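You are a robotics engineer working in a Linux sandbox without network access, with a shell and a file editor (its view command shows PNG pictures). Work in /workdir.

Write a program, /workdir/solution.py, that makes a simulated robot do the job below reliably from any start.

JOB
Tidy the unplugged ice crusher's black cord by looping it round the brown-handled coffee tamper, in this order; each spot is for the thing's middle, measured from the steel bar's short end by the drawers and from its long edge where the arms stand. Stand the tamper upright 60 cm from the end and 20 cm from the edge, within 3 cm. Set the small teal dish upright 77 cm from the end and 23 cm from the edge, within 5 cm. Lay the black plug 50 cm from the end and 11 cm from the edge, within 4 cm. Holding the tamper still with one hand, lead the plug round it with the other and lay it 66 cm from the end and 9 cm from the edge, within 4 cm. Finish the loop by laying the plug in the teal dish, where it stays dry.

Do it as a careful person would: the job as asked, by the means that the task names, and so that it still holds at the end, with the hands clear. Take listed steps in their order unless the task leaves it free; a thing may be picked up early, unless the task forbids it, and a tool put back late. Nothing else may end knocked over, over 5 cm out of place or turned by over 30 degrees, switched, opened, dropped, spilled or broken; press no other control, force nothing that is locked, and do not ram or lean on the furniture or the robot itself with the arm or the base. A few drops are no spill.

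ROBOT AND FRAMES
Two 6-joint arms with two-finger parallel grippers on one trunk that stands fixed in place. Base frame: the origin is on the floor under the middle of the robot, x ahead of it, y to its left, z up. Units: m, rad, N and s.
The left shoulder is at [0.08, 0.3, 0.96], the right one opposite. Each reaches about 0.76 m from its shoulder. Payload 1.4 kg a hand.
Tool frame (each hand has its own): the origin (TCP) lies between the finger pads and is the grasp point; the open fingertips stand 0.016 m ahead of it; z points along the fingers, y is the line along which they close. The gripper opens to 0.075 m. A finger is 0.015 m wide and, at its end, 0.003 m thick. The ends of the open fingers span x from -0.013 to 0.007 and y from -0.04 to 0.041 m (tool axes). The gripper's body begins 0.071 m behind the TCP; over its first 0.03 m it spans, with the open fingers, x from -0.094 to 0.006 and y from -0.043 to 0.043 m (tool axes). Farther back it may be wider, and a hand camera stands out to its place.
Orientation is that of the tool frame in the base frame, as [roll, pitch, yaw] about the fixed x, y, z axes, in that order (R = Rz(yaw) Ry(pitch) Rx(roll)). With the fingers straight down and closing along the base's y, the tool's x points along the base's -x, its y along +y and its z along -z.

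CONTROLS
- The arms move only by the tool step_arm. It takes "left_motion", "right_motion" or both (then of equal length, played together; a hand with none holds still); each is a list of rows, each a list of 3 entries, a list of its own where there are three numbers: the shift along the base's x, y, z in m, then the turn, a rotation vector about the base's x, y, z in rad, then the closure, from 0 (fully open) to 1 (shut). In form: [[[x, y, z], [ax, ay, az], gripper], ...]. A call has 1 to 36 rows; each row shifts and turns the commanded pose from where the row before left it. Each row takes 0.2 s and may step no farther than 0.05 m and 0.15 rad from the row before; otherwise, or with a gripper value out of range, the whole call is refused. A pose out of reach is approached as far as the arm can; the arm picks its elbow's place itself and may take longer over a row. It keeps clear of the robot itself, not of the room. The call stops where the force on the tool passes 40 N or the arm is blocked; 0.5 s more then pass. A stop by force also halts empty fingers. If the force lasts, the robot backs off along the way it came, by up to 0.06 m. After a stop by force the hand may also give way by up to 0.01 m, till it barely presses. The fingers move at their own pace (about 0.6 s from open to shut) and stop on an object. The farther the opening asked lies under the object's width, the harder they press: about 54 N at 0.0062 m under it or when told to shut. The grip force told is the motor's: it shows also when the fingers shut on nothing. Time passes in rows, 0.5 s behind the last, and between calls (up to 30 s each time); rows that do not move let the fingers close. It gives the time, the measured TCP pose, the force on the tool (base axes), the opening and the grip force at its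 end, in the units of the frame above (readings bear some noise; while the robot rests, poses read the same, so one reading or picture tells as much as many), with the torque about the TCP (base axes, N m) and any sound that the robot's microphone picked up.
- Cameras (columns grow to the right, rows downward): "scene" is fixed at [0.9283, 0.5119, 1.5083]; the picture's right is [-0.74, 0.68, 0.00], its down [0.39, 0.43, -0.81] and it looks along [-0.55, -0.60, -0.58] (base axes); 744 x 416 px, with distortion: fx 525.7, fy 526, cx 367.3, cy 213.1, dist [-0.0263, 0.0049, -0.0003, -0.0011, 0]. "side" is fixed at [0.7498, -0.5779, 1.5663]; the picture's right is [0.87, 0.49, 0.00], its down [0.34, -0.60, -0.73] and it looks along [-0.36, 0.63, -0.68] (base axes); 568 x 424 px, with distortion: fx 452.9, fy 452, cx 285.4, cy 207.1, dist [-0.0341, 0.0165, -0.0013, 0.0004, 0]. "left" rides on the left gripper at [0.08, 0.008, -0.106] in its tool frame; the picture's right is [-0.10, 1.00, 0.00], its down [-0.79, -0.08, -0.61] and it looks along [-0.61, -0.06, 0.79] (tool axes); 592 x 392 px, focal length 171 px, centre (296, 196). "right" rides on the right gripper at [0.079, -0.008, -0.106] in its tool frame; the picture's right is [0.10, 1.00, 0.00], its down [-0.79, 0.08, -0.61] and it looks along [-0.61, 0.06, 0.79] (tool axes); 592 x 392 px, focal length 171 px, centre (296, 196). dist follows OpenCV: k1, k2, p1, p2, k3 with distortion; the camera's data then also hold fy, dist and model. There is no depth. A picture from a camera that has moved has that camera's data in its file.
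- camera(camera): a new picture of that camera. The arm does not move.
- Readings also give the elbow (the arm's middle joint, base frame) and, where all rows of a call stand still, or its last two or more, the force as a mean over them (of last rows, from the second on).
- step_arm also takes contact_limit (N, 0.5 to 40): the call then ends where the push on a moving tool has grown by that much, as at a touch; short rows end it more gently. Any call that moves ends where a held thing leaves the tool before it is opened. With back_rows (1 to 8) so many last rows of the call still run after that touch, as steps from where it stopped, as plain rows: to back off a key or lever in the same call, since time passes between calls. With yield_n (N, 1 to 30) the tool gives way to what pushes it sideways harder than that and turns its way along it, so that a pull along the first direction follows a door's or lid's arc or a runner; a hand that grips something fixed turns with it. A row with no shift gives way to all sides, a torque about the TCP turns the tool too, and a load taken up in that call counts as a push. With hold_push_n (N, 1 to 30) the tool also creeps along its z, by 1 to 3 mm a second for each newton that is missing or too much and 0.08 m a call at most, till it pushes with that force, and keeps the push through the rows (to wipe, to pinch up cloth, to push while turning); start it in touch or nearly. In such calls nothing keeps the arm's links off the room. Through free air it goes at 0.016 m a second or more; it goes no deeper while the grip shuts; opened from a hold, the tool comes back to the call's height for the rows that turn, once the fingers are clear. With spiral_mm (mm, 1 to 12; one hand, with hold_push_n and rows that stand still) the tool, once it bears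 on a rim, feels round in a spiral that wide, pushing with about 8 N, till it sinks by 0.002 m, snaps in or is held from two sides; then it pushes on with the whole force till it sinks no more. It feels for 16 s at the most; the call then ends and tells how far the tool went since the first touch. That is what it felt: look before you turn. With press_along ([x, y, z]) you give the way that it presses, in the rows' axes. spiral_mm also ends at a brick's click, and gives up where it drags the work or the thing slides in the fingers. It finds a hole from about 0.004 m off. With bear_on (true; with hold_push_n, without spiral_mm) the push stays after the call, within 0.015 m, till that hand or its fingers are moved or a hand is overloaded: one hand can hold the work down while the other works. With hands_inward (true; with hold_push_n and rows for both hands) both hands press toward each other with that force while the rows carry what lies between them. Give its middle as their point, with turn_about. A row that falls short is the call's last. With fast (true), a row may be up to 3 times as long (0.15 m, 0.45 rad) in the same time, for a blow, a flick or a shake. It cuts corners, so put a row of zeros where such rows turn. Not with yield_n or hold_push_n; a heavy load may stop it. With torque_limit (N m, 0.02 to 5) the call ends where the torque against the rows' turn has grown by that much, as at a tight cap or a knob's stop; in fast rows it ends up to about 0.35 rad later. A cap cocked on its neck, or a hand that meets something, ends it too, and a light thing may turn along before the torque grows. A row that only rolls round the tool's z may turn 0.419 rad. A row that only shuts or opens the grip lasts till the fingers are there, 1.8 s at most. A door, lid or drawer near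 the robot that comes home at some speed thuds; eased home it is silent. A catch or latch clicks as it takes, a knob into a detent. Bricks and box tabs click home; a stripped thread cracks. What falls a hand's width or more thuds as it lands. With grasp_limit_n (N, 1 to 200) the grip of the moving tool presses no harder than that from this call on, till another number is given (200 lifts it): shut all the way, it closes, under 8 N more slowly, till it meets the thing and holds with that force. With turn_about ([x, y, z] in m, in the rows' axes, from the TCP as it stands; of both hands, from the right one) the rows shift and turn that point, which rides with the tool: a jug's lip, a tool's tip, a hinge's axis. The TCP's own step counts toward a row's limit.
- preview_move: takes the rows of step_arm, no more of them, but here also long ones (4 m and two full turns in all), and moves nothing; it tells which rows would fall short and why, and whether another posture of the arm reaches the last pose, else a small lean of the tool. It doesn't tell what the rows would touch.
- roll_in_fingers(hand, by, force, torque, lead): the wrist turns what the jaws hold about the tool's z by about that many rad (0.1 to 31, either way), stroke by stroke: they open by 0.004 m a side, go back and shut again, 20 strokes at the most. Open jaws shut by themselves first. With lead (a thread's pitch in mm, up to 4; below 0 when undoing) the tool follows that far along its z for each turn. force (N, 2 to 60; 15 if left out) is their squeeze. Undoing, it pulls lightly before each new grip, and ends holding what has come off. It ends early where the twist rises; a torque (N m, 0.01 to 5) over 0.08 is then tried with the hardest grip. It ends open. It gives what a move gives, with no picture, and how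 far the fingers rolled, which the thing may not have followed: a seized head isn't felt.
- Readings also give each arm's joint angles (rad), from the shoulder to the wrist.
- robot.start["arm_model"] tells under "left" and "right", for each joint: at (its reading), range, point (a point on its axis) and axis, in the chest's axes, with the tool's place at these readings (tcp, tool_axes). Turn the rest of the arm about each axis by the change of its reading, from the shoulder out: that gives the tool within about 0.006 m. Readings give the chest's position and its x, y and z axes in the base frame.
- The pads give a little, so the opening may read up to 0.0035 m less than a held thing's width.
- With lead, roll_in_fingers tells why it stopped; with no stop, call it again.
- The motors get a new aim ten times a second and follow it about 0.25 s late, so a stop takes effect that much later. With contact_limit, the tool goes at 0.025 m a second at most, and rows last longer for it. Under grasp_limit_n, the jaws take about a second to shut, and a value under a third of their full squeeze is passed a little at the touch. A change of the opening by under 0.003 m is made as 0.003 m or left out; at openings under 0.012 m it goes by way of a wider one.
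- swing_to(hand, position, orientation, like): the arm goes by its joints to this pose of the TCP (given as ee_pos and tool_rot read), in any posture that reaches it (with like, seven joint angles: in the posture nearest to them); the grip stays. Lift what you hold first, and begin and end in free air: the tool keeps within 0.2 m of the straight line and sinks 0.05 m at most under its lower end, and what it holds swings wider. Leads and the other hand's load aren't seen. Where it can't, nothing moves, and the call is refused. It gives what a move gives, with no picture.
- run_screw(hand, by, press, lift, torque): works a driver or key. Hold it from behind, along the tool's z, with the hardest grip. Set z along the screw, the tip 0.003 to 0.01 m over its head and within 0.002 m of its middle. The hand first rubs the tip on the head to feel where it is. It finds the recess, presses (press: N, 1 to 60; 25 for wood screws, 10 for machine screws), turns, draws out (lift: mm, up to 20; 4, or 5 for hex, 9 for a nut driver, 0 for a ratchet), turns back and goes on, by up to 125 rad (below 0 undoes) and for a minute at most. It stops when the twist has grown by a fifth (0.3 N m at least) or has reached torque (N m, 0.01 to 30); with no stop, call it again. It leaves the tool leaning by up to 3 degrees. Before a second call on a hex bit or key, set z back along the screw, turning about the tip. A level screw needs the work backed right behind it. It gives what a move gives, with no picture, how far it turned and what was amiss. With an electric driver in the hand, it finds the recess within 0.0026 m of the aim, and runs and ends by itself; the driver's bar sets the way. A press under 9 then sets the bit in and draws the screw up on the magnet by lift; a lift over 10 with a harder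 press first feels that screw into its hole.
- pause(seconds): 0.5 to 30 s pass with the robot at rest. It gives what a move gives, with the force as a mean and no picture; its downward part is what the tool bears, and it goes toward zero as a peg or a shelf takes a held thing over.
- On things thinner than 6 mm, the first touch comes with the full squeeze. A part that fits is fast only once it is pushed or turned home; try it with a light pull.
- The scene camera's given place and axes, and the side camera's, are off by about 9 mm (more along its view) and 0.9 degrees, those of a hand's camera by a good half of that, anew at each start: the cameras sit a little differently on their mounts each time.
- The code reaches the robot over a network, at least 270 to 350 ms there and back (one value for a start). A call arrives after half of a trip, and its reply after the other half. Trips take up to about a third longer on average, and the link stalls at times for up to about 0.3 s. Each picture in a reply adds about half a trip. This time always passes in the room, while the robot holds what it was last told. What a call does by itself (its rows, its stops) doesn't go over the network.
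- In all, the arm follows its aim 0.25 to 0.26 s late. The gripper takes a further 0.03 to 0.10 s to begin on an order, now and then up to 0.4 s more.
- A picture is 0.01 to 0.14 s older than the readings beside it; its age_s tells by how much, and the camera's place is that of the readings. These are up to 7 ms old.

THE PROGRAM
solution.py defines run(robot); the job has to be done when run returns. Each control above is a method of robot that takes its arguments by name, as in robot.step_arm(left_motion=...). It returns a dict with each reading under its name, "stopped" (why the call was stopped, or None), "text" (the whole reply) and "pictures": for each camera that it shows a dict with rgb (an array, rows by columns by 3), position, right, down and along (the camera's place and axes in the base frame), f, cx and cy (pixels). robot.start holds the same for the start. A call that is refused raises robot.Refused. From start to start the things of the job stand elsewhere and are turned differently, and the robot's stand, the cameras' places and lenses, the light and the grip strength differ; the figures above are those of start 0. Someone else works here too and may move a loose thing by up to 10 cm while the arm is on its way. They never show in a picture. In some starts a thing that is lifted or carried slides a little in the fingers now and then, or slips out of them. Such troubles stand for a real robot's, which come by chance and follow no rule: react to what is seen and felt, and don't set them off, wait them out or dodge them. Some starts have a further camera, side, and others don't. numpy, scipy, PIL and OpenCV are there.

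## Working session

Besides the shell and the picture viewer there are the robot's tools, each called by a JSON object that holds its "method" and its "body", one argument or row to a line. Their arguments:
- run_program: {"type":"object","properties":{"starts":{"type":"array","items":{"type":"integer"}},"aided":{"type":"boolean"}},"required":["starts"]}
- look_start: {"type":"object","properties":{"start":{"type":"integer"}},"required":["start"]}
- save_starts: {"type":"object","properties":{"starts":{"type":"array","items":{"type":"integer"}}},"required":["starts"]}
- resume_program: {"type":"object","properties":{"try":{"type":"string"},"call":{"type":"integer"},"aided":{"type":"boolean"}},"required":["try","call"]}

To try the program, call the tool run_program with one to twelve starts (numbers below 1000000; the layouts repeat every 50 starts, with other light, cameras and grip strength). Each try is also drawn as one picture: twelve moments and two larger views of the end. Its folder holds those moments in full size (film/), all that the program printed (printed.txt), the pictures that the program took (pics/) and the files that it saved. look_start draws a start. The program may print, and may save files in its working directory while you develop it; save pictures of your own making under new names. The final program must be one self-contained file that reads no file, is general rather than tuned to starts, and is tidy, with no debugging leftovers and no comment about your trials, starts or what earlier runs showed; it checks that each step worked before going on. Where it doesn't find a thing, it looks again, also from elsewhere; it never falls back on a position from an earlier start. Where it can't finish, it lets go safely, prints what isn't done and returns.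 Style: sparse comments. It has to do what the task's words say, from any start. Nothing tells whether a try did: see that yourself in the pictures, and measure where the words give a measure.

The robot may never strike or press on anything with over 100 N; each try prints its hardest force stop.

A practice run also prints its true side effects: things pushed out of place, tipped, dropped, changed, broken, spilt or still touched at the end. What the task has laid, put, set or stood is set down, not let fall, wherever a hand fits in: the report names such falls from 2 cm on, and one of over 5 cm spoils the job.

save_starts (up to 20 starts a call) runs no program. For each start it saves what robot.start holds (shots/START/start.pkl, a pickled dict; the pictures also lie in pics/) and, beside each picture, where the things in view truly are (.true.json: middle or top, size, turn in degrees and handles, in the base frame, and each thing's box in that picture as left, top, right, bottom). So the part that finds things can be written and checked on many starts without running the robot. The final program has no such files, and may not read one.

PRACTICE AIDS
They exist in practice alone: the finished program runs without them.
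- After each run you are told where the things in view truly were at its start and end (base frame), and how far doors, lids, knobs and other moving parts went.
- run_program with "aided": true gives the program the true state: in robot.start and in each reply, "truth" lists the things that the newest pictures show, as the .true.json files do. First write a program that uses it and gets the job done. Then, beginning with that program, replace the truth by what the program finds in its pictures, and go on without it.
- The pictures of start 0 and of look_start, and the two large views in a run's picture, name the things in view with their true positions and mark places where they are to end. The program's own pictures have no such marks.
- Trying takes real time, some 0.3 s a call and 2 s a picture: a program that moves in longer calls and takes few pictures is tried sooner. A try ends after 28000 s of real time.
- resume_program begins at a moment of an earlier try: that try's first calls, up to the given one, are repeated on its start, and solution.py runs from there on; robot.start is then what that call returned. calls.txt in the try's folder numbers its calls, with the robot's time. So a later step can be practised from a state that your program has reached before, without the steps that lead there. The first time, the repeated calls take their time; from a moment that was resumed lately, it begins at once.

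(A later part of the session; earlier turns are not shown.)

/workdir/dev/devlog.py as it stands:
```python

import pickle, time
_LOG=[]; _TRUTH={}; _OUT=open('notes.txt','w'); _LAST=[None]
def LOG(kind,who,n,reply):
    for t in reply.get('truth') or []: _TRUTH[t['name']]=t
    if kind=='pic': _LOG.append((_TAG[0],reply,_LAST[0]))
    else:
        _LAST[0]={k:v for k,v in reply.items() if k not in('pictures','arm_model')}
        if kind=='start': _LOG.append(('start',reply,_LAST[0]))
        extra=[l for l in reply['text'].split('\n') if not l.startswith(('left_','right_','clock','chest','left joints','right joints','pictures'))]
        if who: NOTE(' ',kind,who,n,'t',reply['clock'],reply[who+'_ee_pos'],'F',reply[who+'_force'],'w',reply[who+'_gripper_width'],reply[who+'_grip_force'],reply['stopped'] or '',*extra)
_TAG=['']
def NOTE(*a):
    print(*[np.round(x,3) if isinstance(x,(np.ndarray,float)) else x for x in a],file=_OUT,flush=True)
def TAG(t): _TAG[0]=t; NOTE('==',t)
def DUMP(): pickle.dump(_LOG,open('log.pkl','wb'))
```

```bash
cd /workdir && ls && ls src dev && wc -l src/*.py dev/*.py && cat build.sh && cat src/a_head.py src/b_world.py
```

```text
build.sh
dev
pics
runs
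shots
solution.py
src
start0
summ.py
view
dev:
aided1.py
aided2.py
common.py
cords.py
devlog.py
e1.py
e2.py
exp1.py
exp2.py
fing.py
hand.py
lib0.py
lib1.py
manh.py
mont.py
mont2.py
orth.py
ov.py
pics.py
prof.py
r1.py
r2.py
rod.py
seq.py
shapes.pkl
shapes.py
sil.py
t1.py
t2.py
t3.py

src:
a_head.py
b_world.py
c_arm.py
d_plan.py
   63 src/a_head.py
   63 src/b_world.py
   97 src/c_arm.py
  243 src/d_plan.py
   74 dev/aided1.py
   99 dev/aided2.py
   64 dev/common.py
   14 dev/cords.py
   16 dev/devlog.py
   14 dev/e1.py
   24 dev/e2.py
   29 dev/exp1.py
   38 dev/exp2.py
   15 dev/fing.py
   25 dev/hand.py
   70 dev/lib0.py
   86 dev/lib1.py
   65 dev/manh.py
   14 dev/mont.py
   10 dev/mont2.py
   20 dev/orth.py
    5 dev/ov.py
   15 dev/pics.py
   33 dev/prof.py
   11 dev/r1.py
   25 dev/r2.py
  103 dev/rod.py
   14 dev/seq.py
   35 dev/shapes.py
   74 dev/sil.py
   14 dev/t1.py
   18 dev/t2.py
   16 dev/t3.py
 1506 total
cat src/a_head.py dev/devlog.py src/b_world.py src/c_arm.py src/d_plan.py dev/aided2.py > solution.py
"""Loop the ice crusher's cord round the tamper and lay its plug in the dish."""
from dataclasses import dataclass, field

import cv2
import numpy as np
from scipy import ndimage, optimize, sparse
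from scipy.sparse import csgraph
from scipy.spatial.transform import Rotation

TOP = 0.9
UP = np.array([0.0, 0.0, 1.0])
OPEN = 0.075
SIDES = ("left", "right")

# Spots as (from the long edge, from the short end).
TAMPER_SPOT, DISH_SPOT = (0.20, 0.60), (0.23, 0.77)
FIRST_SPOT, SECOND_SPOT = (0.11, 0.50), (0.09, 0.66)
ASIDE_SPOT = (0.085, 0.41)
# The bar's fronts stand 2 cm proud of its top; spots are measured from between the two.
PROUD = 0.015


class Trouble(Exception):
    pass


def unit(v):
    return v / np.maximum(np.linalg.norm(v, axis=-1, keepdims=True), 1e-9)


def wrap(angle):
    return (angle + np.pi) % (2 * np.pi) - np.pi


def turn(vector):
    vector = np.asarray(vector, float)
    return Rotation.from_rotvec(vector.reshape(-1, 3)).as_matrix().reshape(vector.shape + (3,))


def yawed(angle):
    return turn(np.multiply.outer(angle, UP))


def heading(angle):
    return np.stack([np.cos(angle), np.sin(angle), np.zeros_like(angle)], -1)


def apply(R, v):
    return np.einsum("...ij,...j->...i", R, v)


def pointing(azimuth, tilt):
    """Tool axes with the fingers tilted from straight down toward an azimuth, closing level."""
    return yawed(azimuth) @ turn(np.multiply.outer(tilt, [0, -1, 0])) @ np.diag([-1.0, 1, -1])


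def grid(*axes):
    return np.stack(np.meshgrid(*axes, indexing="ij"), -1).reshape(-1, len(axes))


def apart(a, b):
    return np.linalg.norm((np.asarray(a) - b)[..., :2], axis=-1)


# ---------------------------------------------------------------- what stands on the bar

# Radius and height; width in the grip, and the opening that lets go.
SIZES = {"tamper": (0.0275, 0.088, 0.036, OPEN), "dish": (0.045, 0.037, 0.004, 0.035),
         "plug": (0.027, 0.045, 0.036, 0.06), "jigger": (0.024, 0.086, 0, 0)}
CRUSHER = np.array([0.25, 0.19, 0.32])
DISH_FLOOR = 0.007


@dataclass
class Thing:
    name: str
    at: np.ndarray
    score: float = 1.0
    middle: np.ndarray = None
    axes: np.ndarray = None

    def __post_init__(self):
        self.radius, self.height, self.held, self.release = SIZES[self.name]


@dataclass
class World:
    lip: float = 0.3
    end: float = None
    crusher: np.ndarray = None
    things: dict = field(default_factory=dict)
    cord: np.ndarray = None

    def spot(self, measures):
        return np.array([self.lip - PROUD + measures[0], self.end + measures[1], TOP])

    def room(self, centres, radii, touching=(), exempt=0):
        """Distance of balls from the things; the first `exempt` balls may touch those named."""
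        room = np.full(centres.shape[:-1], 0.1)
        for thing in self.things.values():
            gap = np.hypot(np.maximum(apart(centres, thing.at) - thing.radius, 0),
                           np.maximum(centres[..., 2] - thing.at[2] - thing.height, 0)) - radii
            if thing.name in touching:
                gap[..., :exempt] = 0.1
                gap += 0.01
            room = np.minimum(room, gap)
        if self.crusher is not None:
            outside = np.abs(centres - self.crusher - CRUSHER * [0.5, 0, 0.5]) - CRUSHER / 2
            room = np.minimum(room, np.linalg.norm(np.maximum(outside, 0), axis=-1) - radii)
        return room

    def sweep(self, thing, track, into=()):
        """A cost for carrying a thing's foot along this track."""
        cost = 0.0
        for other in self.things.values():
            if other.name not in (thing.name, *into):
                gap = apart(track, other.at) - thing.radius - other.radius
                gap = np.maximum(gap, track[:, 2] - other.at[2] - other.height)
                if gap.min() < min(0.004, gap[0] - 0.002, gap[-1] - 0.002):
                    return np.inf
                cost += 6 * (np.maximum(1 - gap / 0.03, 0) ** 2).mean()
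        return cost

    def on_cord(self, thing, centres, radii):
        return 0.0
```

```bash
cd /workdir && cat src/c_arm.py src/d_plan.py
```

```text
# ---------------------------------------------------------------- arms

FINGER_BALLS = np.array([(-0.003, 0.002, 0.008, 0.008), (-0.008, 0.005, -0.012, 0.013),
                         (-0.014, 0.011, -0.038, 0.02), (-0.012, 0.016, -0.06, 0.02),
                         (-0.045, 0.01, -0.058, 0.02), (-0.075, 0.01, -0.066, 0.017)])
HAND_BALLS = np.array([(x, y, -0.088, 0.027) for x in (-0.018, -0.07) for y in (-0.025, 0.025)]
                      + [(-0.044, 0, -0.125, 0.036), (-0.044, 0, -0.166, 0.045), (0.015, 0, -0.12, 0.013),
                         (0.045, 0, -0.12, 0.013), (0.086, -0.01, -0.114, 0.02), (0.086, 0.01, -0.114, 0.02)])
TIPS = 4


class Arm:
    """Kinematics in true poses; `skew` and `shift` tell how these differ from the readings."""

    def __init__(self, side, model, chest):
        used = [i for i, axis in enumerate(model["axis"]) if any(axis)]
        self.side = side
        self.at, self.limits = np.array(model["at"])[used], np.array(model["range"])[used]
        self.points, self.axes = np.array(model["point"])[used] + chest, unit(np.array(model["axis"])[used])
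        self.tcp = np.array(model["tcp"]) + chest
        self.tool = Rotation.from_matrix(np.transpose(model["tool_axes"])).as_matrix()
        at, axes = self.points, self.axes
        wrist = at[5] + axes[5] * ((at[4] - at[5]) @ axes[5])
        self.base, self.wrist = at[0], (wrist - self.tcp) @ self.tool
        self.links = np.linalg.norm([at[2] - at[1], at[3] - at[2], wrist - at[3]], axis=1)
        self.signs = np.sign([axes[0, 2], -1, -1, -1, axes[4] @ np.cross(self.tool[:, 2], axes[1]),
                              axes[5] @ self.tool[:, 2]])
        self.zero = self._chain(self.tcp, self.tool)[0]
        self.skew, self.shift = np.eye(3), np.zeros(3)
        self.closure = 0.0
        self.read = None
        self.width = OPEN

    def _chain(self, p, R):
        wrist, along = p + R @ self.wrist, R[..., 2]
        out = unit((wrist - self.base) * [1, 1, 0])
        across = np.cross(UP, out)
        sideways = (along * across).sum(-1)
        down = unit(along - sideways[..., None] * across)
        knuckle = wrist - self.links[2] * down
        shoulder = np.r_[self.base[:2], self.points[1, 2]] + apart(self.points[1], self.base) * out
        run, rise = ((knuckle - shoulder) * out).sum(-1), (knuckle - shoulder)[..., 2]
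        span, (a, b) = np.hypot(run, rise), self.links[:2]
        upper = np.arctan2(rise, run) + np.arccos(np.clip((a * a + span ** 2 - b * b) / (2 * a * span), -1, 1))
        bend = -np.arccos(np.clip((span ** 2 - a * a - b * b) / (2 * a * b), -1, 1))
        back = np.cross(across, down)
        angles = np.stack([np.arctan2(out[..., 1], out[..., 0]), upper, bend,
                           np.arctan2(down[..., 2], (down * out).sum(-1)) - upper - bend,
                           np.arcsin(np.clip(sideways, -1, 1)),
                           np.arctan2(-(R[..., 1] * back).sum(-1), (R[..., 0] * back).sum(-1))], -1)
        elbow = shoulder + a * (np.cos(upper)[..., None] * out + np.sin(upper)[..., None] * UP)
        return angles, a + b - span, elbow, knuckle, wrist - 0.065 * back

    def to_true(self, p, R):
        return p + R @ self.shift, R @ self.skew

    def to_read(self, p, R):
        R = R @ self.skew.T
        return p - R @ self.shift, R

    @property
    def pose(self):
        return self.to_true(*self.read)

    def joints(self, p, R):
        """Joint angles, and the room left to the limits of reach in metres (negative: out of reach)."""
        angles, slack = self._chain(*self.to_read(p, R))[:2]
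        middle = self.limits.mean(1)
        q = middle + wrap(self.at + self.signs * (angles - self.zero) - middle)
        room = np.minimum(q - self.limits[:, 0], self.limits[:, 1] - q).min(-1)
        return q, np.minimum(slack - 0.005, 0.1 * (room - 0.04))

    def pose_at(self, q):
        p, R = self.tcp, self.tool
        for i in reversed(range(6)):
            step = turn(np.multiply.outer(q[..., i] - self.at[i], self.axes[i]))
            p, R = self.points[i] + apply(step, p - self.points[i]), step @ R
        return self.to_true(p, R)

    def balls(self, p, R, width):
        """Balls that cover hand and forearm, the fingertips first."""
        fingers = np.repeat(FINGER_BALLS + [0, width / 2, 0, 0], 2, 0)
        fingers[::2, 1] *= -1
        hand = np.vstack([fingers, HAND_BALLS])
        elbow, knuckle, motor = self._chain(*self.to_read(p, R))[2:]
        limb = np.stack([motor] + [knuckle + t * (elbow - knuckle) for t in np.linspace(0, 1, 5)], -2)
        centres = np.concatenate([p[..., None, :] + np.einsum("...ij,nj->...ni", R, hand[:, :3]), limb], -2)
        return centres, np.r_[hand[:, 3], 0.045, np.full(5, 0.05)]

    def bearing(self, p):
        return np.arctan2(p[1] - self.base[1], p[0] - self.base[0])

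    def outward(self, reach, azimuth, z, tilt):
        azimuth = np.radians(azimuth)
        return np.r_[self.base[:2], z] + reach * heading(azimuth), pointing(azimuth, np.radians(tilt))


# ---------------------------------------------------------------- planning

@dataclass
class Grasps:
    """Candidate tool poses at a thing."""
    p: np.ndarray
    R: np.ndarray
    cost: np.ndarray
    opening: float

    def __getitem__(self, index):
        return Grasps(self.p[index], self.R[index], self.cost[index], self.opening)


def aimed(closing, most_askew, tilts):
    """Tool axes that close about along a line, with how far each is askew of it."""
    azimuth, tilt = np.radians(grid(np.arange(-180, 180, 6), tilts)).T
    along = pointing(azimuth, tilt)[..., 2][(tilt > 0) | (azimuth == 0)]
    askew = np.abs(np.arcsin(np.clip(along @ closing, -1, 1)))
    along, askew = along[askew < most_askew], askew[askew < most_askew]
    y = unit(closing - along * (along @ closing)[:, None])
    R = np.stack([np.cross(y, along), y, along], -1)
    return np.concatenate([R, R * [-1, -1, 1]]), np.tile(askew, 2)


def tamper_grasps(tamper, height=0.068, rolls=(0,)):
    azimuth, tilt, roll = np.radians(grid(np.arange(-110, 111, 4), np.arange(14, 80, 4), rolls)).T
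    R = pointing(azimuth, tilt) @ yawed(roll)
    return Grasps(np.tile(tamper.at + height * UP, (len(R), 1)), R, (tilt - 0.8) ** 2 + 3 * roll ** 2, OPEN)


def dish_grasps(dish):
    found = []
    for out in heading(np.radians(np.arange(0, 360, 10))):
        down = unit(-0.017 * out - 0.037 * UP)
        R, askew = aimed(unit(0.037 * out - 0.017 * UP), 0.35, np.arange(15, 66, 3))
        lean = np.arccos(np.clip(R[..., 2] @ down, -1, 1))
        p = np.tile(dish.at + 0.0435 * out + 0.037 * UP + 0.006 * down, (len(R), 1))
        found.append([a[lean < 0.75] for a in (p, R, 12 * askew ** 2 + 2 * lean ** 2)])
    return Grasps(*map(np.concatenate, zip(*found)), 0.04)


def plug_grasps(plug):
    found = []
    for axis, penalty in ((0, 0.0), (2, 0.6), (1, 2.5)):
        closing = plug.axes[:, axis]
        if abs(closing[2]) < 0.6:
            R, askew = aimed(closing, 0.6, np.arange(0, 60, 4))
            p = plug.middle - 0.002 * R[..., 2]
            dip = 0.016 * -R[:, 2, 2] + 0.04 * np.abs(R[:, 2, 1]) + 0.01 * np.abs(R[:, 2, 0])
            p[:, 2] = np.maximum(p[:, 2], TOP + 0.004 + dip)
            found.append((p, R, penalty + 5 * askew ** 2 + 0.5 * (1 + R[:, 2, 2]) + 60 * (p[:, 2] - plug.middle[2])))
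    return Grasps(*map(np.concatenate, zip(*found)), OPEN)


def backed_off(p, R, distance=0.065):
    return p + distance * unit(0.5 * UP - R[..., 2]), R


def line(start, end, count):
    t = np.linspace(0, 1, count)[:, None]
    swing = Rotation.from_matrix(end[1] @ start[1].T).as_rotvec()
    return start[0] + t * (end[0] - start[0]), turn(t * swing) @ start[1]


class Planner:
    def __init__(self, world, arms):
        self.world, self.arms = world, arms

    def gaps(self, arm, p, R, width, touching=(), other=None):
        """Room between the arm and the bar's top, and between the arm and all else."""
        centres, radii = arm.balls(p, R, width)
        world = self.world
        off_edge = np.maximum(world.lip - 0.02 - centres[..., 0], 0)
        floor = np.hypot(off_edge, np.maximum(centres[..., 2] - TOP, 0)) - radii
        floor[..., TIPS:] -= 0.005
        rest = world.room(centres, radii, touching, 3 * TIPS)
        mate = self.arms[SIDES[arm.side == "left"]]
        near, size = mate.balls(*(other or mate.pose), mate.width)
        flat = centres.reshape(-1, 3)
        close = np.linalg.norm(flat - near.mean(0), axis=1) < 0.4
        between = np.full(len(flat), 0.1)
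        if close.any():
            between[close] = (np.linalg.norm(flat[close, None] - near, axis=-1) - size).min(1)
        between = between.reshape(centres.shape[:-1]) - radii
        return floor.min(-1), np.minimum(rest, between).min(-1)

    def strain(self, arm, p, R, width, touching=(), other=None):
        """A cost for standing at these poses; infinite where the arm can't."""
        reach = arm.joints(p, R)[1]
        cost = np.full(reach.shape, np.inf)
        ok = reach > 0
        if ok.any():
            floor, rest = self.gaps(arm, p[ok], R[ok], width, touching, other)
            tight = 3 * np.maximum(1 - rest / 0.03, 0) ** 2 + np.maximum(1 - reach[ok] / 0.015, 0) ** 2
            cost[ok] = np.where((floor > -0.001) & (rest > -0.003), tight, np.inf)
        return cost

    def feasible(self, arm, thing, grasps, keep=250):
        grasps = grasps[arm.joints(grasps.p, grasps.R)[1] > 0]
        grasps.cost = (grasps.cost + self.strain(arm, grasps.p, grasps.R, grasps.opening, (thing.name,))
                       + 0.3 * self.strain(arm, *backed_off(grasps.p, grasps.R), grasps.opening, (thing.name,))
                       + self.world.on_cord(thing, *arm.balls(grasps.p, grasps.R, grasps.opening)))
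        order = np.argsort(grasps.cost)
        order = order[np.isfinite(grasps.cost[order])]
        return grasps[order[::max(1, len(order) // (4 * keep))][:4 * keep]]

    def carry(self, arm, thing, grasp, goal, spin, lift, bow):
        """Tool poses from the grasp to the goal: up, across on a bow, down."""
        t = np.linspace(0, 1, 17)
        travel = goal - thing.at
        track = thing.at + np.outer(t, travel) + np.outer(bow * 4 * t * (1 - t), np.cross(UP, unit(travel * [1, 1, 0])))
        track[:, 2] = np.interp(t, [0, 0.3, 0.6, 1], TOP + np.array(lift)[[0, 0, 1, 1]])
        track = np.vstack([thing.at, track, goal])
        spun = yawed(spin * np.r_[0, t, 1])
        return track + apply(spun, grasp[0] - thing.at), spun @ grasp[1], track

    def transfer(self, arm, thing, grasps, goal, spin_cost, lift, bows=(0, 0.04, -0.04, 0.09, -0.09), into=()):
        """The cheapest grasp and carry that bring the thing to the goal, as (cost, path, spin), or None."""
        grasps = self.feasible(arm, thing, grasps)
        touching = (thing.name, *into)
        index, spin = grid(np.arange(len(grasps.p)), np.radians(np.arange(-200, 201, 8))).T
        index = index.astype(int)
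        p, R = goal + apply(yawed(spin), grasps.p[index] - thing.at), yawed(spin) @ grasps.R[index]
        cost = grasps.cost[index] + spin_cost(spin)
        cost[arm.joints(p, R)[1] <= 0] = np.inf
        for t in (0.25, 0.5, 0.75):
            part = yawed(t * spin)
            midway = thing.at + t * (goal - thing.at) + apply(part, grasps.p[index] - thing.at) + max(lift) * UP
            cost[arm.joints(midway, part @ grasps.R[index])[1] <= 0] = np.inf
        order = np.argsort(cost)[:min(np.isfinite(cost).sum(), 4000)]
        cost = (cost[order] + self.strain(arm, p[order], R[order], thing.release, touching)
                + 0.3 * self.strain(arm, *backed_off(p[order], R[order]), thing.release, touching))
        best = None
        for k in np.argsort(cost)[:60]:
            if not np.isfinite(cost[k]) or best and cost[k] > best[0]:
                break
            i, angle = index[order[k]], spin[order[k]]
            for rank, bow in enumerate(bows):
                *path, track = self.carry(arm, thing, (grasps.p[i], grasps.R[i]), goal, angle, lift, bow)
                total = (cost[k] + 0.1 * rank + self.strain(arm, *path, thing.held, touching).mean()
                         + self.world.sweep(thing, track, into))
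                smooth = np.abs(np.diff(arm.joints(*path)[0], axis=0)).max() < 0.6
                if smooth and np.isfinite(total) and (best is None or total < best[0]):
                    best = total, path, angle
        return best

    def route(self, arm, p, R):
        """A free path by the joints to this pose, by way of up to two other postures."""
        start, end = arm.joints(*arm.pose)[0], arm.joints(p, R)[0]
        ends = arm.pose_at(np.array([start, end]))
        floor, rest = (gap.min() for gap in self.gaps(arm, *ends, arm.width))
        rng = np.random.default_rng(0)
        t = np.linspace(0, 1, 10)[:-1, None, None]
        best = (np.inf, None)
        for spread, count in ((0, 1), (0.2, 120), (0.45, 200)):
            raised = np.array([0, -0.6, 0, 0, 0, 0]) * spread
            noise = spread * (rng.normal(size=(count, 6)) + 0.5 * rng.normal(size=(2, count, 6))) + raised
            share = rng.uniform(0, 0.35, (count, 1))
            knots = [start, start + share * (end - start) + noise[0], end - share * (end - start) + noise[1], end]
            knots = [np.broadcast_to(np.clip(k, *arm.limits.T), (count, 6)) for k in knots]
            q = np.concatenate([a + t * (b - a) for a, b in zip(knots, knots[1:])] + [knots[-1][None]])
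            path = arm.pose_at(q)
            below, around = self.gaps(arm, *path, arm.width)
            back, reach = arm.joints(*path)
            steps = np.linalg.norm(np.diff(path[0], axis=0), axis=-1)
            squeeze = np.maximum(1 - np.minimum(below, around) / 0.035, 0) ** 2
            cost = (steps * (1 + 12 * squeeze[1:])).sum(0) + 0.04 * np.linalg.norm(np.diff(q, axis=0), axis=-1).sum(0)
            ok = ((below.min(0) > min(floor - 0.002, 0.008)) & (around.min(0) > min(rest - 0.002, 0.012))
                  & (reach.min(0) > min(reach[0, 0], reach[-1, 0], 0) - 0.001) & (np.abs(back - q).max((0, 2)) < 0.05))
            cost[~ok] = np.inf
            k = cost.argmin()
            if cost[k] < best[0]:
                best = cost[k], (path[0][:, k], path[1][:, k])
            if best[1] is not None and (spread > 0 or squeeze.max() < 0.05):
                return best[1]
        raise Trouble(f"the {arm.side} arm has no free way")


# ---------------------------------------------------------------- moving

class Blocked(Trouble):
    pass


class Rig:
    def __init__(self, robot):
        self.robot = robot
        chest = np.array(robot.start["chest position"])
        self.arms = {side: Arm(side, robot.start["arm_model"][side], chest) for side in SIDES}
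        self.note(robot.start)

    def note(self, reply):
        for side, arm in self.arms.items():
            arm.read = (np.array(reply[f"{side}_ee_pos"]),
                        Rotation.from_euler("xyz", reply[f"{side}_tool_rot"]).as_matrix())
            arm.width = reply[f"{side}_gripper_width"]
        return reply

    def send(self, arm, rows, **options):
        reply = self.note(self.robot.step_arm(**{f"{arm.side}_motion": rows}, **options))
        LOG("step", arm.side, len(rows), reply)  #DEV
        return reply["stopped"]

    def follow(self, arm, path, speed, **options):
        """Runs along true poses, at so many metres a row; tells why it stopped early, if it did."""
        p, R = arm.to_read(*path)
        p, R = np.vstack([arm.read[0], p]), np.concatenate([arm.read[1][None], R])
        swings = Rotation.from_matrix(R[1:] @ R[:-1].transpose(0, 2, 1)).as_rotvec()
        effort = np.maximum(np.linalg.norm(np.diff(p, axis=0), axis=1) / speed,
                            np.linalg.norm(swings, axis=1) / min(0.13, 6 * speed)) + 1e-6
        clock = np.r_[0, np.cumsum(effort)]
        at = np.interp(np.linspace(0, clock[-1], int(np.ceil(clock[-1])) + 1), clock, np.arange(len(p)))
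        k = np.minimum(at.astype(int), len(swings) - 1)
        t = (at - k)[:, None]
        p, R = p[k] + t * (p[k + 1] - p[k]), turn(t * swings[k]) @ R[k]
        swings = Rotation.from_matrix(R[1:] @ R[:-1].transpose(0, 2, 1)).as_rotvec()
        rows = [[shift.tolist(), swing.tolist(), arm.closure] for shift, swing in zip(np.diff(p, axis=0), swings)]
        for first in range(0, len(rows), 36):
            stopped = self.send(arm, rows[first:first + 36], **options)
            if stopped:
                return stopped
            if np.linalg.norm(arm.read[0] - p[min(first + 36, len(rows))]) > 0.03 and first + 36 < len(rows):
                return "fell short"
        return None

    def straight(self, arm, p, R, speed=0.012, within=0.003, tries=3):
        for _ in range(tries):
            stopped = self.follow(arm, line(arm.pose, (p, R), 2), speed)
            if stopped or np.linalg.norm(arm.pose[0] - p) < within:
                return stopped
        return None

    def fingers(self, arm, opening, force=200):
        arm.closure = float(np.clip(1 - opening / OPEN, 0, 1))
        self.send(arm, [[[0, 0, 0], [0, 0, 0], arm.closure]] * 3, grasp_limit_n=force)

    def picture(self, camera):
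        reply = self.robot.camera(camera=camera)
        LOG("pic", camera, 0, reply)  #DEV
        return reply["pictures"][camera]
```

```bash
cd /workdir && cat dev/aided2.py dev/devlog.py dev/rod.py
```

```text
NAMES={'tamper':'coffee tamper','dish':'olive dish','plug':'ice crusher plug','jigger':'copper jigger'}
class Job:
    def __init__(s,robot):
        LOG('start',None,0,robot.start)
        s.rig=Rig(robot); s.arms=s.rig.arms; s.left,s.right=s.arms['left'],s.arms['right']
        s.world=World(); s.plan=Planner(s.world,s.arms); s.theta=None; s.held={}
        s.update()
    def update(s):
        c=_TRUTH['steel bar top']['top'];w=s.world
        w.lip,w.end=c[0]-.36,c[1]-1.143; w.crusher=np.array([c[0]-.055,c[1]-.55,TOP])
        for n,t in NAMES.items():
            if n in s.held: continue
            t=_TRUTH[t];th=Thing(n,np.r_[t['centre'][:2],TOP]);w.things[n]=th
            if n=='plug':
                y=np.radians(t['yaw']);th.axes=yawed(y);th.middle=np.array(t['centre'])+[0,0,.010 if t['tilt']<30 else 0]
                phi=y-np.pi/2
                s.theta=(np.radians(-30)+(phi+np.radians(30))%(2*np.pi)) if s.theta is None else s.theta+wrap(phi-s.theta)
    def look(s,*cams):
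        for c in cams: s.rig.picture(c)
        s.update()
    def tell(s):
        o=s.world.spot((0,0));f=lambda n:((np.array(_TRUTH[NAMES[n]]['centre'])-o)*1000).round().astype(int)
        t=_TRUTH['ice crusher plug'];print(_TAG[0],'plug',f('plug'),'th',round(np.degrees(s.theta)),'tilt',t['tilt'],'tamper',f('tamper')[:2],'dish',f('dish')[:2])
    def go(s,arm,p,R):
        s.rig.follow(arm,s.plan.route(arm,p,R),.035)
    def home(s,arm):
        s.go(arm,*arm.outward(.27,10 if arm is s.left else -10,1.1,28))
    def take(s,arm,name,planner,force=200):
        for _ in range(4):
            th=s.world.things[name];t=time.time()
            plan,opening=planner(th)
            if plan is None: raise Trouble('no plan '+name)
            cost,(P,R),spin=plan
            NOTE('plan',name,arm.side,cost,'spin',np.degrees(spin),'tilt',np.degrees(np.arccos(-R[0,2,2])),'y',R[0,:,1],time.time()-t)
            s.go(arm,*backed_off(P[0],R[0])); s.look(arm.side)
            if apart(s.world.things[name].at,th.at)>.006: NOTE('MOVED far');print('moved far',name);continue
            s.rig.fingers(arm,opening)
            s.rig.straight(arm,*backed_off(P[0],R[0],.03),tries=1); s.look(arm.side)
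            if apart(s.world.things[name].at,th.at)>.006: NOTE('MOVED mid');print('moved mid',name);s.back(arm);continue
            s.rig.straight(arm,P[0],R[0]); s.look(arm.side)
            if apart(s.world.things[name].at,th.at)>.012: NOTE('MOVED near');print('moved near',name);s.back(arm);continue
            s.rig.fingers(arm,0,force); s.rig.picture(arm.side)
            if arm.width<.0005 and name!='dish': print('missed',name);s.release(arm,OPEN);s.look(arm.side);continue
            off=arm.pose[0]-P[0]
            return (P+off,R),spin
        raise Trouble('no grasp')
    def back(s,arm): s.rig.straight(arm,*backed_off(*arm.pose),tries=1)
    def release(s,arm,opening):
        s.rig.fingers(arm,opening); s.rig.picture(arm.side); s.back(arm); s.rig.fingers(arm,OPEN)
    def carry(s,arm,P,R):
        s.rig.straight(arm,P[1],R[1]);s.rig.follow(arm,(P[2:-1],R[2:-1]),.015);s.rig.straight(arm,P[-2],R[-1])
        s.rig.picture('scene');s.rig.picture(arm.side)
    def down(s,arm,P,R):
        s.rig.straight(arm,P[-1]-.002*UP,R[-1],speed=.008,tries=2)
    def planner(s,arm,gr,goal,sc,lift,**kw):
        return lambda th:(s.plan.transfer(arm,th,gr(th),goal,sc,lift,**kw),gr(th).opening)
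    def move(s,arm,name,gr,goal,sc,lift,**kw):
        (P,R),spin=s.take(arm,name,s.planner(arm,gr,goal,sc,lift,**kw))
        s.carry(arm,P,R);s.down(arm,P,R)
        s.release(arm,s.world.things[name].release)
        if name=='plug': s.theta+=spin
        s.look(arm.side,'scene');s.tell()
    def run(s):
        w=s.world;L,Rr=s.left,s.right
        for a in(L,Rr):
            s.rig.straight(a,a.pose[0]*[1,1,0]+[0,0,max(.97,a.pose[0][2])],a.pose[1],.03,tries=1); s.go(a,*a.outward(.3,-10 if a is L else 0,1.11,30))
        TAG('survey');s.look('left','right');s.tell()
        def face(t,k=1.): return lambda sp:k*(s.theta+sp-np.radians(t))**2
        TAG('aside');goal=w.spot((.05,.39))
        (P,R),spin=s.take(Rr,'plug',s.planner(Rr,plug_grasps,goal,face(-50,.5),(.012,.012)))
        s.carry(Rr,P,R);s.down(Rr,P,R);s.theta+=spin
        s.held['plug']=1;pl=w.things['plug'];pl.middle=pl.middle+goal-pl.at;pl.at=goal;s.tell()
        TAG('tamper');s.move(L,'tamper',tamper_grasps,w.spot(TAMPER_SPOT),lambda sp:.1*sp**2,(.015,.015))
        TAG('dish');s.move(L,'dish',dish_grasps,w.spot(DISH_SPOT),lambda sp:.1*sp**2,(.015,.015))
        s.home(L)
        TAG('first');g=Grasps(P[-1:],R[-1:],np.zeros(1),.036)
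        plan=s.plan.transfer(Rr,pl,g,w.spot(FIRST_SPOT),face(-20,.3),(.012,.012))
        if plan is None: raise Trouble('no first')
        _,(P,R),spin=plan;s.carry(Rr,P,R);s.down(Rr,P,R);s.release(Rr,.06);s.theta+=spin;s.held={}
        s.look('right','scene');s.tell();s.home(Rr);s.look('right','left')
        TAG('hold');goal=w.spot(SECOND_SPOT)+[-.013,-.01,0]
        def hold(th):
            g=tamper_grasps(th,.073,(-20,-10,0,10));g.p=g.p-.004*g.R[...,2];g.cost*=.1
            mate=(goal+.03*UP,pointing(np.radians(15),np.radians(42)))
            g=g[np.isfinite(s.plan.strain(L,g.p,g.R,OPEN,('tamper',)))]
            rw=Rr.width;Rr.width=.06
            gap=s.plan.gaps(L,g.p,g.R,.036,('tamper',),mate)[1];Rr.width=rw
            k=np.argmax(gap-.01*g.cost);NOTE('hold gap',gap[k],g.R[k,:,2])
            return (0,(g.p[k:k+1],g.R[k:k+1]),0),OPEN
        s.take(L,'tamper',hold,20)
        TAG('second');s.move(Rr,'plug',plug_grasps,goal,face(-40,.3),(.012,.012),bows=(-.025,-.01,-.04,0,.02))
        s.home(Rr);s.release(L,OPEN);s.home(L);s.look('left','right')
        TAG('last');s.move(L,'plug',plug_grasps,w.things['dish'].at+DISH_FLOOR*UP,face(-80,.5),(.05,.05),into=('dish',))
        s.home(L);s.look('scene','left');s.tell()
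def run(robot):
    try: Job(robot).run()
    except Trouble as e: print('TROUBLE',e)
    finally: DUMP()

import pickle, time
_LOG=[]; _TRUTH={}; _OUT=open('notes.txt','w'); _LAST=[None]
def LOG(kind,who,n,reply):
    for t in reply.get('truth') or []: _TRUTH[t['name']]=t
    if kind=='pic': _LOG.append((_TAG[0],reply,_LAST[0]))
    else:
        _LAST[0]={k:v for k,v in reply.items() if k not in('pictures','arm_model')}
        if kind=='start': _LOG.append(('start',reply,_LAST[0]))
        extra=[l for l in reply['text'].split('\n') if not l.startswith(('left_','right_','clock','chest','left joints','right joints','pictures'))]
        if who: NOTE(' ',kind,who,n,'t',reply['clock'],reply[who+'_ee_pos'],'F',reply[who+'_force'],'w',reply[who+'_gripper_width'],reply[who+'_grip_force'],reply['stopped'] or '',*extra)
_TAG=['']
def NOTE(*a):
    print(*[np.round(x,3) if isinstance(x,(np.ndarray,float)) else x for x in a],file=_OUT,flush=True)
def TAG(t): _TAG[0]=t; NOTE('==',t)
def DUMP(): pickle.dump(_LOG,open('log.pkl','wb'))
import numpy as np, pickle, cv2
from scipy.spatial.transform import Rotation as Rot
SH=pickle.load(open('/workdir/dev/shapes.pkl','rb'))
Z=np.array([0,0,1.])
def rv(v): return Rot.from_rotvec(v).as_matrix()
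def lg(R): return Rot.from_matrix(R).as_rotvec()
def skew(v):
    S=np.zeros(v.shape+(3,));S[...,0,1]=-v[...,2];S[...,0,2]=v[...,1];S[...,1,2]=-v[...,0];return S-np.swapaxes(S,-1,-2)
def unit(v): return v/np.maximum(np.linalg.norm(v,axis=-1,keepdims=True),1e-12)
PP=np.array([(a*.014,b*.016,c*.008) for a in(-1,1) for b in(-1,1) for c in(-1,1)]+[(a*.0095,-.003,-.029) for a in(-1,1)]+[(0,0,0)])
PR=np.r_[np.full(8,.004),.002,.002,.001]
def polydist(q,P):
    a,b=P[:-1],P[1:];t=np.clip(((q[:,None]-a)*(b-a)).sum(-1)/((b-a)**2).sum(-1),0,1)
    v=q[:,None]-a-t[...,None]*(b-a);d=np.linalg.norm(v,axis=-1);k=d.argmin(1);i=np.arange(len(q))
    return d[i,k],unit(v[i,k])
TAMP=np.array([(.0235,-.01),(.0235,.010),(.009,.010),(.007,.038),(.014,.068),(.007,.084),(0,.084)])
HELD=np.array([(.0235,-.01),(.0235,.010),(.009,.010),(.007,.038),(.016,.06),(.03,.10),(.06,.2)])
DISH=np.array([(0,.003),(.026,.003),(.042,.034)])
class Rod:
    # forces in plug weights
    def __init__(s,i,EI=.02,w=.4,mu=.55,ky=10.):
        o=SH[i];X=o['X'];s.A=X[0];s.N=len(X)-1;e=o['e'];lat=unit(np.cross(e,Z));s.R0=np.c_[lat,e,np.cross(lat,e)]
        s.t=np.vstack([np.diff(X,axis=0),-.031*e]);s.D=np.tile(np.eye(3),(s.N+1,1,1));s.k=np.full(s.N+1,EI/(o['L']/s.N));s.mu=mu
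        s.seg=np.r_[np.arange(s.N),np.arange(s.N),np.full(len(PP),s.N)]
        s.loc=np.vstack([s.t[:-1],s.t[:-1]/2,s.t[-1]+PP@s.R0.T]);s.r=np.r_[np.full(2*s.N,.0035),PR]
        s.w=np.r_[np.zeros(s.N),np.full(s.N,w/s.N),np.zeros(len(PP)-1),1.]
        s.mask=(np.arange(s.N+1)[None]<s.seg[:,None]);s.grip=None;s.tamper=None;s.dish=None;s.held=False;s.pin=None
        s.P=s.points(s.D)[0];s.F={};s.Q=s.D.copy();s.qy=ky*o['L']/s.N
    def points(s,D):
        v=np.einsum('nij,nj->ni',D,s.t);X=np.vstack([s.A,s.A+np.cumsum(v,0)]);l=np.einsum('nij,nj->ni',D[s.seg],s.loc)
        return X[s.seg]+l,v,l
    @property
    def X(s): return np.vstack([s.A,s.P[:s.N]])
    @property
    def plug(s): return s.P[-1].copy(),s.D[-1]@s.R0
    def contacts(s,P):
        out=[('top',np.arange(len(P)),P[:,2]-s.r,np.tile(Z,(len(P),1)))]
        q=np.c_[P[:,0]-.329,.495-P[:,1],P[:,1]-.685];o=np.c_[np.maximum(-q[:,0],0),np.maximum(q[:,1],0),np.maximum(q[:,2],0)]
        d=np.linalg.norm(o,axis=1);n=unit(np.c_[-o[:,0],o[:,2]-o[:,1],0*d]);ins=d==0;n[ins]=[-1,0,0];d[ins]=-q[ins,0]
        out.append(('box',np.arange(len(P)),d-s.r,n))
        for name,c,prof,r in(('tamper',s.tamper,HELD if s.held else TAMP,.004),('dish',s.dish,DISH,.003)):
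            if c is None: continue
            h=P[:,:2]-c;rr=np.linalg.norm(h,axis=1);i=np.nonzero(rr<.08)[0]
            if not len(i): continue
            d,n=polydist(np.c_[rr[i],P[i,2]],prof)
            out.append((name,i,d-r-s.r[i],np.c_[unit(h[i])*n[:,:1],n[:,1]]))
        res=[]
        for name,i,d,n in out:
            k=d<0
            if k.any(): res.append((name,i[k],d[k],n[k]))
        return res
    def step(s,its=4,lim=.0025):
        P0=s.P.copy();KC=1500.;n3=3*(s.N+1)
        for it in range(its):
            P,v,l=s.points(s.D)
            J=-skew(v)[None]*s.mask[:,:,None,None];J[np.arange(len(P)),s.seg]=-skew(l);J=J.transpose(0,2,1,3).reshape(len(P),3,n3)
            f=-s.w[:,None]*Z;K=np.zeros((len(P),3,3));s.F={}
            visc=np.r_[np.full(2*s.N,.02),np.full(len(PP),.5)];K+=visc[:,None,None]*np.eye(3);f=f-visc[:,None]*(P-P0)
            for name,i,d,n in s.contacts(P):
                kc=np.where(i<2*s.N,KC*.15,KC);Nf=-kc*d;nn=n[:,:,None]*n[:,None];Tn=np.eye(3)-nn;u=np.einsum('nij,nj->ni',Tn,P[i]-P0[i])
                kt=s.mu*Nf/np.maximum(np.linalg.norm(u,axis=1),1e-5);g=Nf[:,None]*n-kt[:,None]*u
                f[i]+=g;K[i]+=kc[:,None,None]*nn+kt[:,None,None]*Tn;s.F[name]=-g.sum(0)
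            if s.pin is not None: i,p=s.pin[:2];f[i]+=300*(p-P[i]);K[i]+=300*np.eye(3)
            if s.grip is not None: f[-1]+=3000*(s.grip[0]-P[-1]);K[-1]+=3000*np.eye(3)
            g=np.einsum('nij,ni->j',J,f);H=J.reshape(-1,n3).T@(K@J).reshape(-1,n3)
            Dp=np.concatenate([np.eye(3)[None],s.D[:-1]]);q=lg(s.D@(Dp@s.Q).transpose(0,2,1));a=np.linalg.norm(q,axis=1);m=(s.k*np.minimum(1,s.qy/np.maximum(a,1e-9)))[:,None]*q
            g+=(np.vstack([m[1:],np.zeros(3)])-m).ravel()
            Lp=np.diag(s.k+np.r_[s.k[1:],0])-np.diag(s.k[1:],1)-np.diag(s.k[1:],-1);H+=np.kron(Lp+np.eye(s.N+1)*s.k[0]*.004,np.eye(3))
            if s.grip is not None: g[-3:]+=5*lg(s.grip[1]@(s.D[-1]@s.R0).T);H[-3:,-3:]+=5*np.eye(3)
            if s.pin is not None: j=s.seg[s.pin[0]];g[3*j:3*j+3]+=2*lg(s.pin[2]@s.D[j].T);H[3*j:3*j+3,3*j:3*j+3]+=2*np.eye(3)
            d=np.linalg.solve(H,g);mv=np.linalg.norm(J@d,axis=1).max();d*=min(1,lim/max(mv,1e-9))
            s.D=rv(d.reshape(-1,3))@s.D
        Dp=np.concatenate([np.eye(3)[None],s.D[:-1]]);q=lg(s.D@(Dp@s.Q).transpose(0,2,1));a=np.linalg.norm(q,axis=1);s.Q=Dp.transpose(0,2,1)@rv(q*np.maximum(1-s.qy/np.maximum(a,1e-9),0)[:,None])@Dp@s.Q
        s.P=s.points(s.D)[0];return np.linalg.norm(s.P-P0,axis=1).max()
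    def settle(s,n=250):
        q=0
        for i in range(n):
            q=q+1 if s.step(3)<4e-5 else 0
            if q>4: break
    def energy(s):
        Dp=np.concatenate([np.eye(3)[None],s.D[:-1]]);return (s.k*(lg(s.D@(Dp@s.Q).transpose(0,2,1))**2).sum(1)).sum()/2
    def move(s,p,turn=(0,0,0),bow=0,R=None,n=None):
        p0,R0=s.plug if s.grip is None else s.grip;p=np.array(p,float);turn=np.array(turn,float) if R is None else lg(R@R0.T)
        n=n or int(max(np.linalg.norm(p-p0)/.003,np.linalg.norm(turn)/.04,2));side=np.cross(Z,unit((p-p0)*[1,1,0]));s.maxF=0
        for t in np.linspace(0,1,n+1)[1:]:
            s.grip=(p0+t*(p-p0)+bow*4*t*(1-t)*side,rv(turn*t)@R0);s.step()
            s.maxF=max(s.maxF,np.linalg.norm(s.F.get('tamper',np.zeros(3))[:2]))
    def rest_height(s,R): return (PR-(PP@R.T)[:,2]).max()
    def lay(s,xy,turn=(0,0,0),lift=.012,bow=0,floor=0,release=True):
        p,R=s.plug;R1=rv(turn)@R;h=s.rest_height(R1)+floor
        s.move(p+lift*Z);s.move(np.r_[xy,max(h+lift-floor,p[2]+lift)],turn,bow);f=s.maxF;s.move(np.r_[xy,h]);s.maxF=max(f,s.maxF);s.settle(20)
        if release: s.grip=None;s.settle()
    def tell(s):
        p,R=s.plug;return f"{(p*1000).round().astype(int)} th {np.degrees(np.arctan2(R[1,1],R[0,1])):.0f} up {R[2].round(1)} top {s.X[:,2].max():.3f} Ft {np.linalg.norm(s.F.get('tamper',np.zeros(3))[:2]):.2f}"
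    def draw(s,txt='',res=.0025):
        im=np.full((150,220,3),235,np.uint8);f=lambda p:np.round(np.stack([(.85-p[...,1])/res,(.36-p[...,0])/res],-1)*16).astype(np.int32)
        cv2.rectangle(im,tuple(f(np.array([.325,.495]))//16),tuple(f(np.array([.4,.685]))//16),(150,150,150),-1);cv2.line(im,(0,138),(220,138),(0,0,0),1)
        for c,r,col in((s.tamper,.0275,(150,80,0)),(s.dish,.045,(0,150,150)),((.095,.293),.023,(255,120,0))):
            if c is not None: cv2.circle(im,tuple(f(np.array(c))),int(r/res*16),col,1,16,4)
        X=s.X
        for a,b in zip(X,X[1:]): h=min(1,a[2]/.12);cv2.line(im,tuple(f(a)),tuple(f(b)),(int(255*h),0,int(500*h*(1-h))),2,16,4)
        p,R=s.plug;cv2.fillConvexPoly(im,cv2.convexHull(f(p+1.25*PP[:8]@R.T)),(0,0,0) if R[2,2]>.7 else (0,170,0) if R[2,2]<-.7 else (220,200,0),16,4)
        cv2.putText(im,txt,(2,148),0,.38,(0,0,200),1);return im
```

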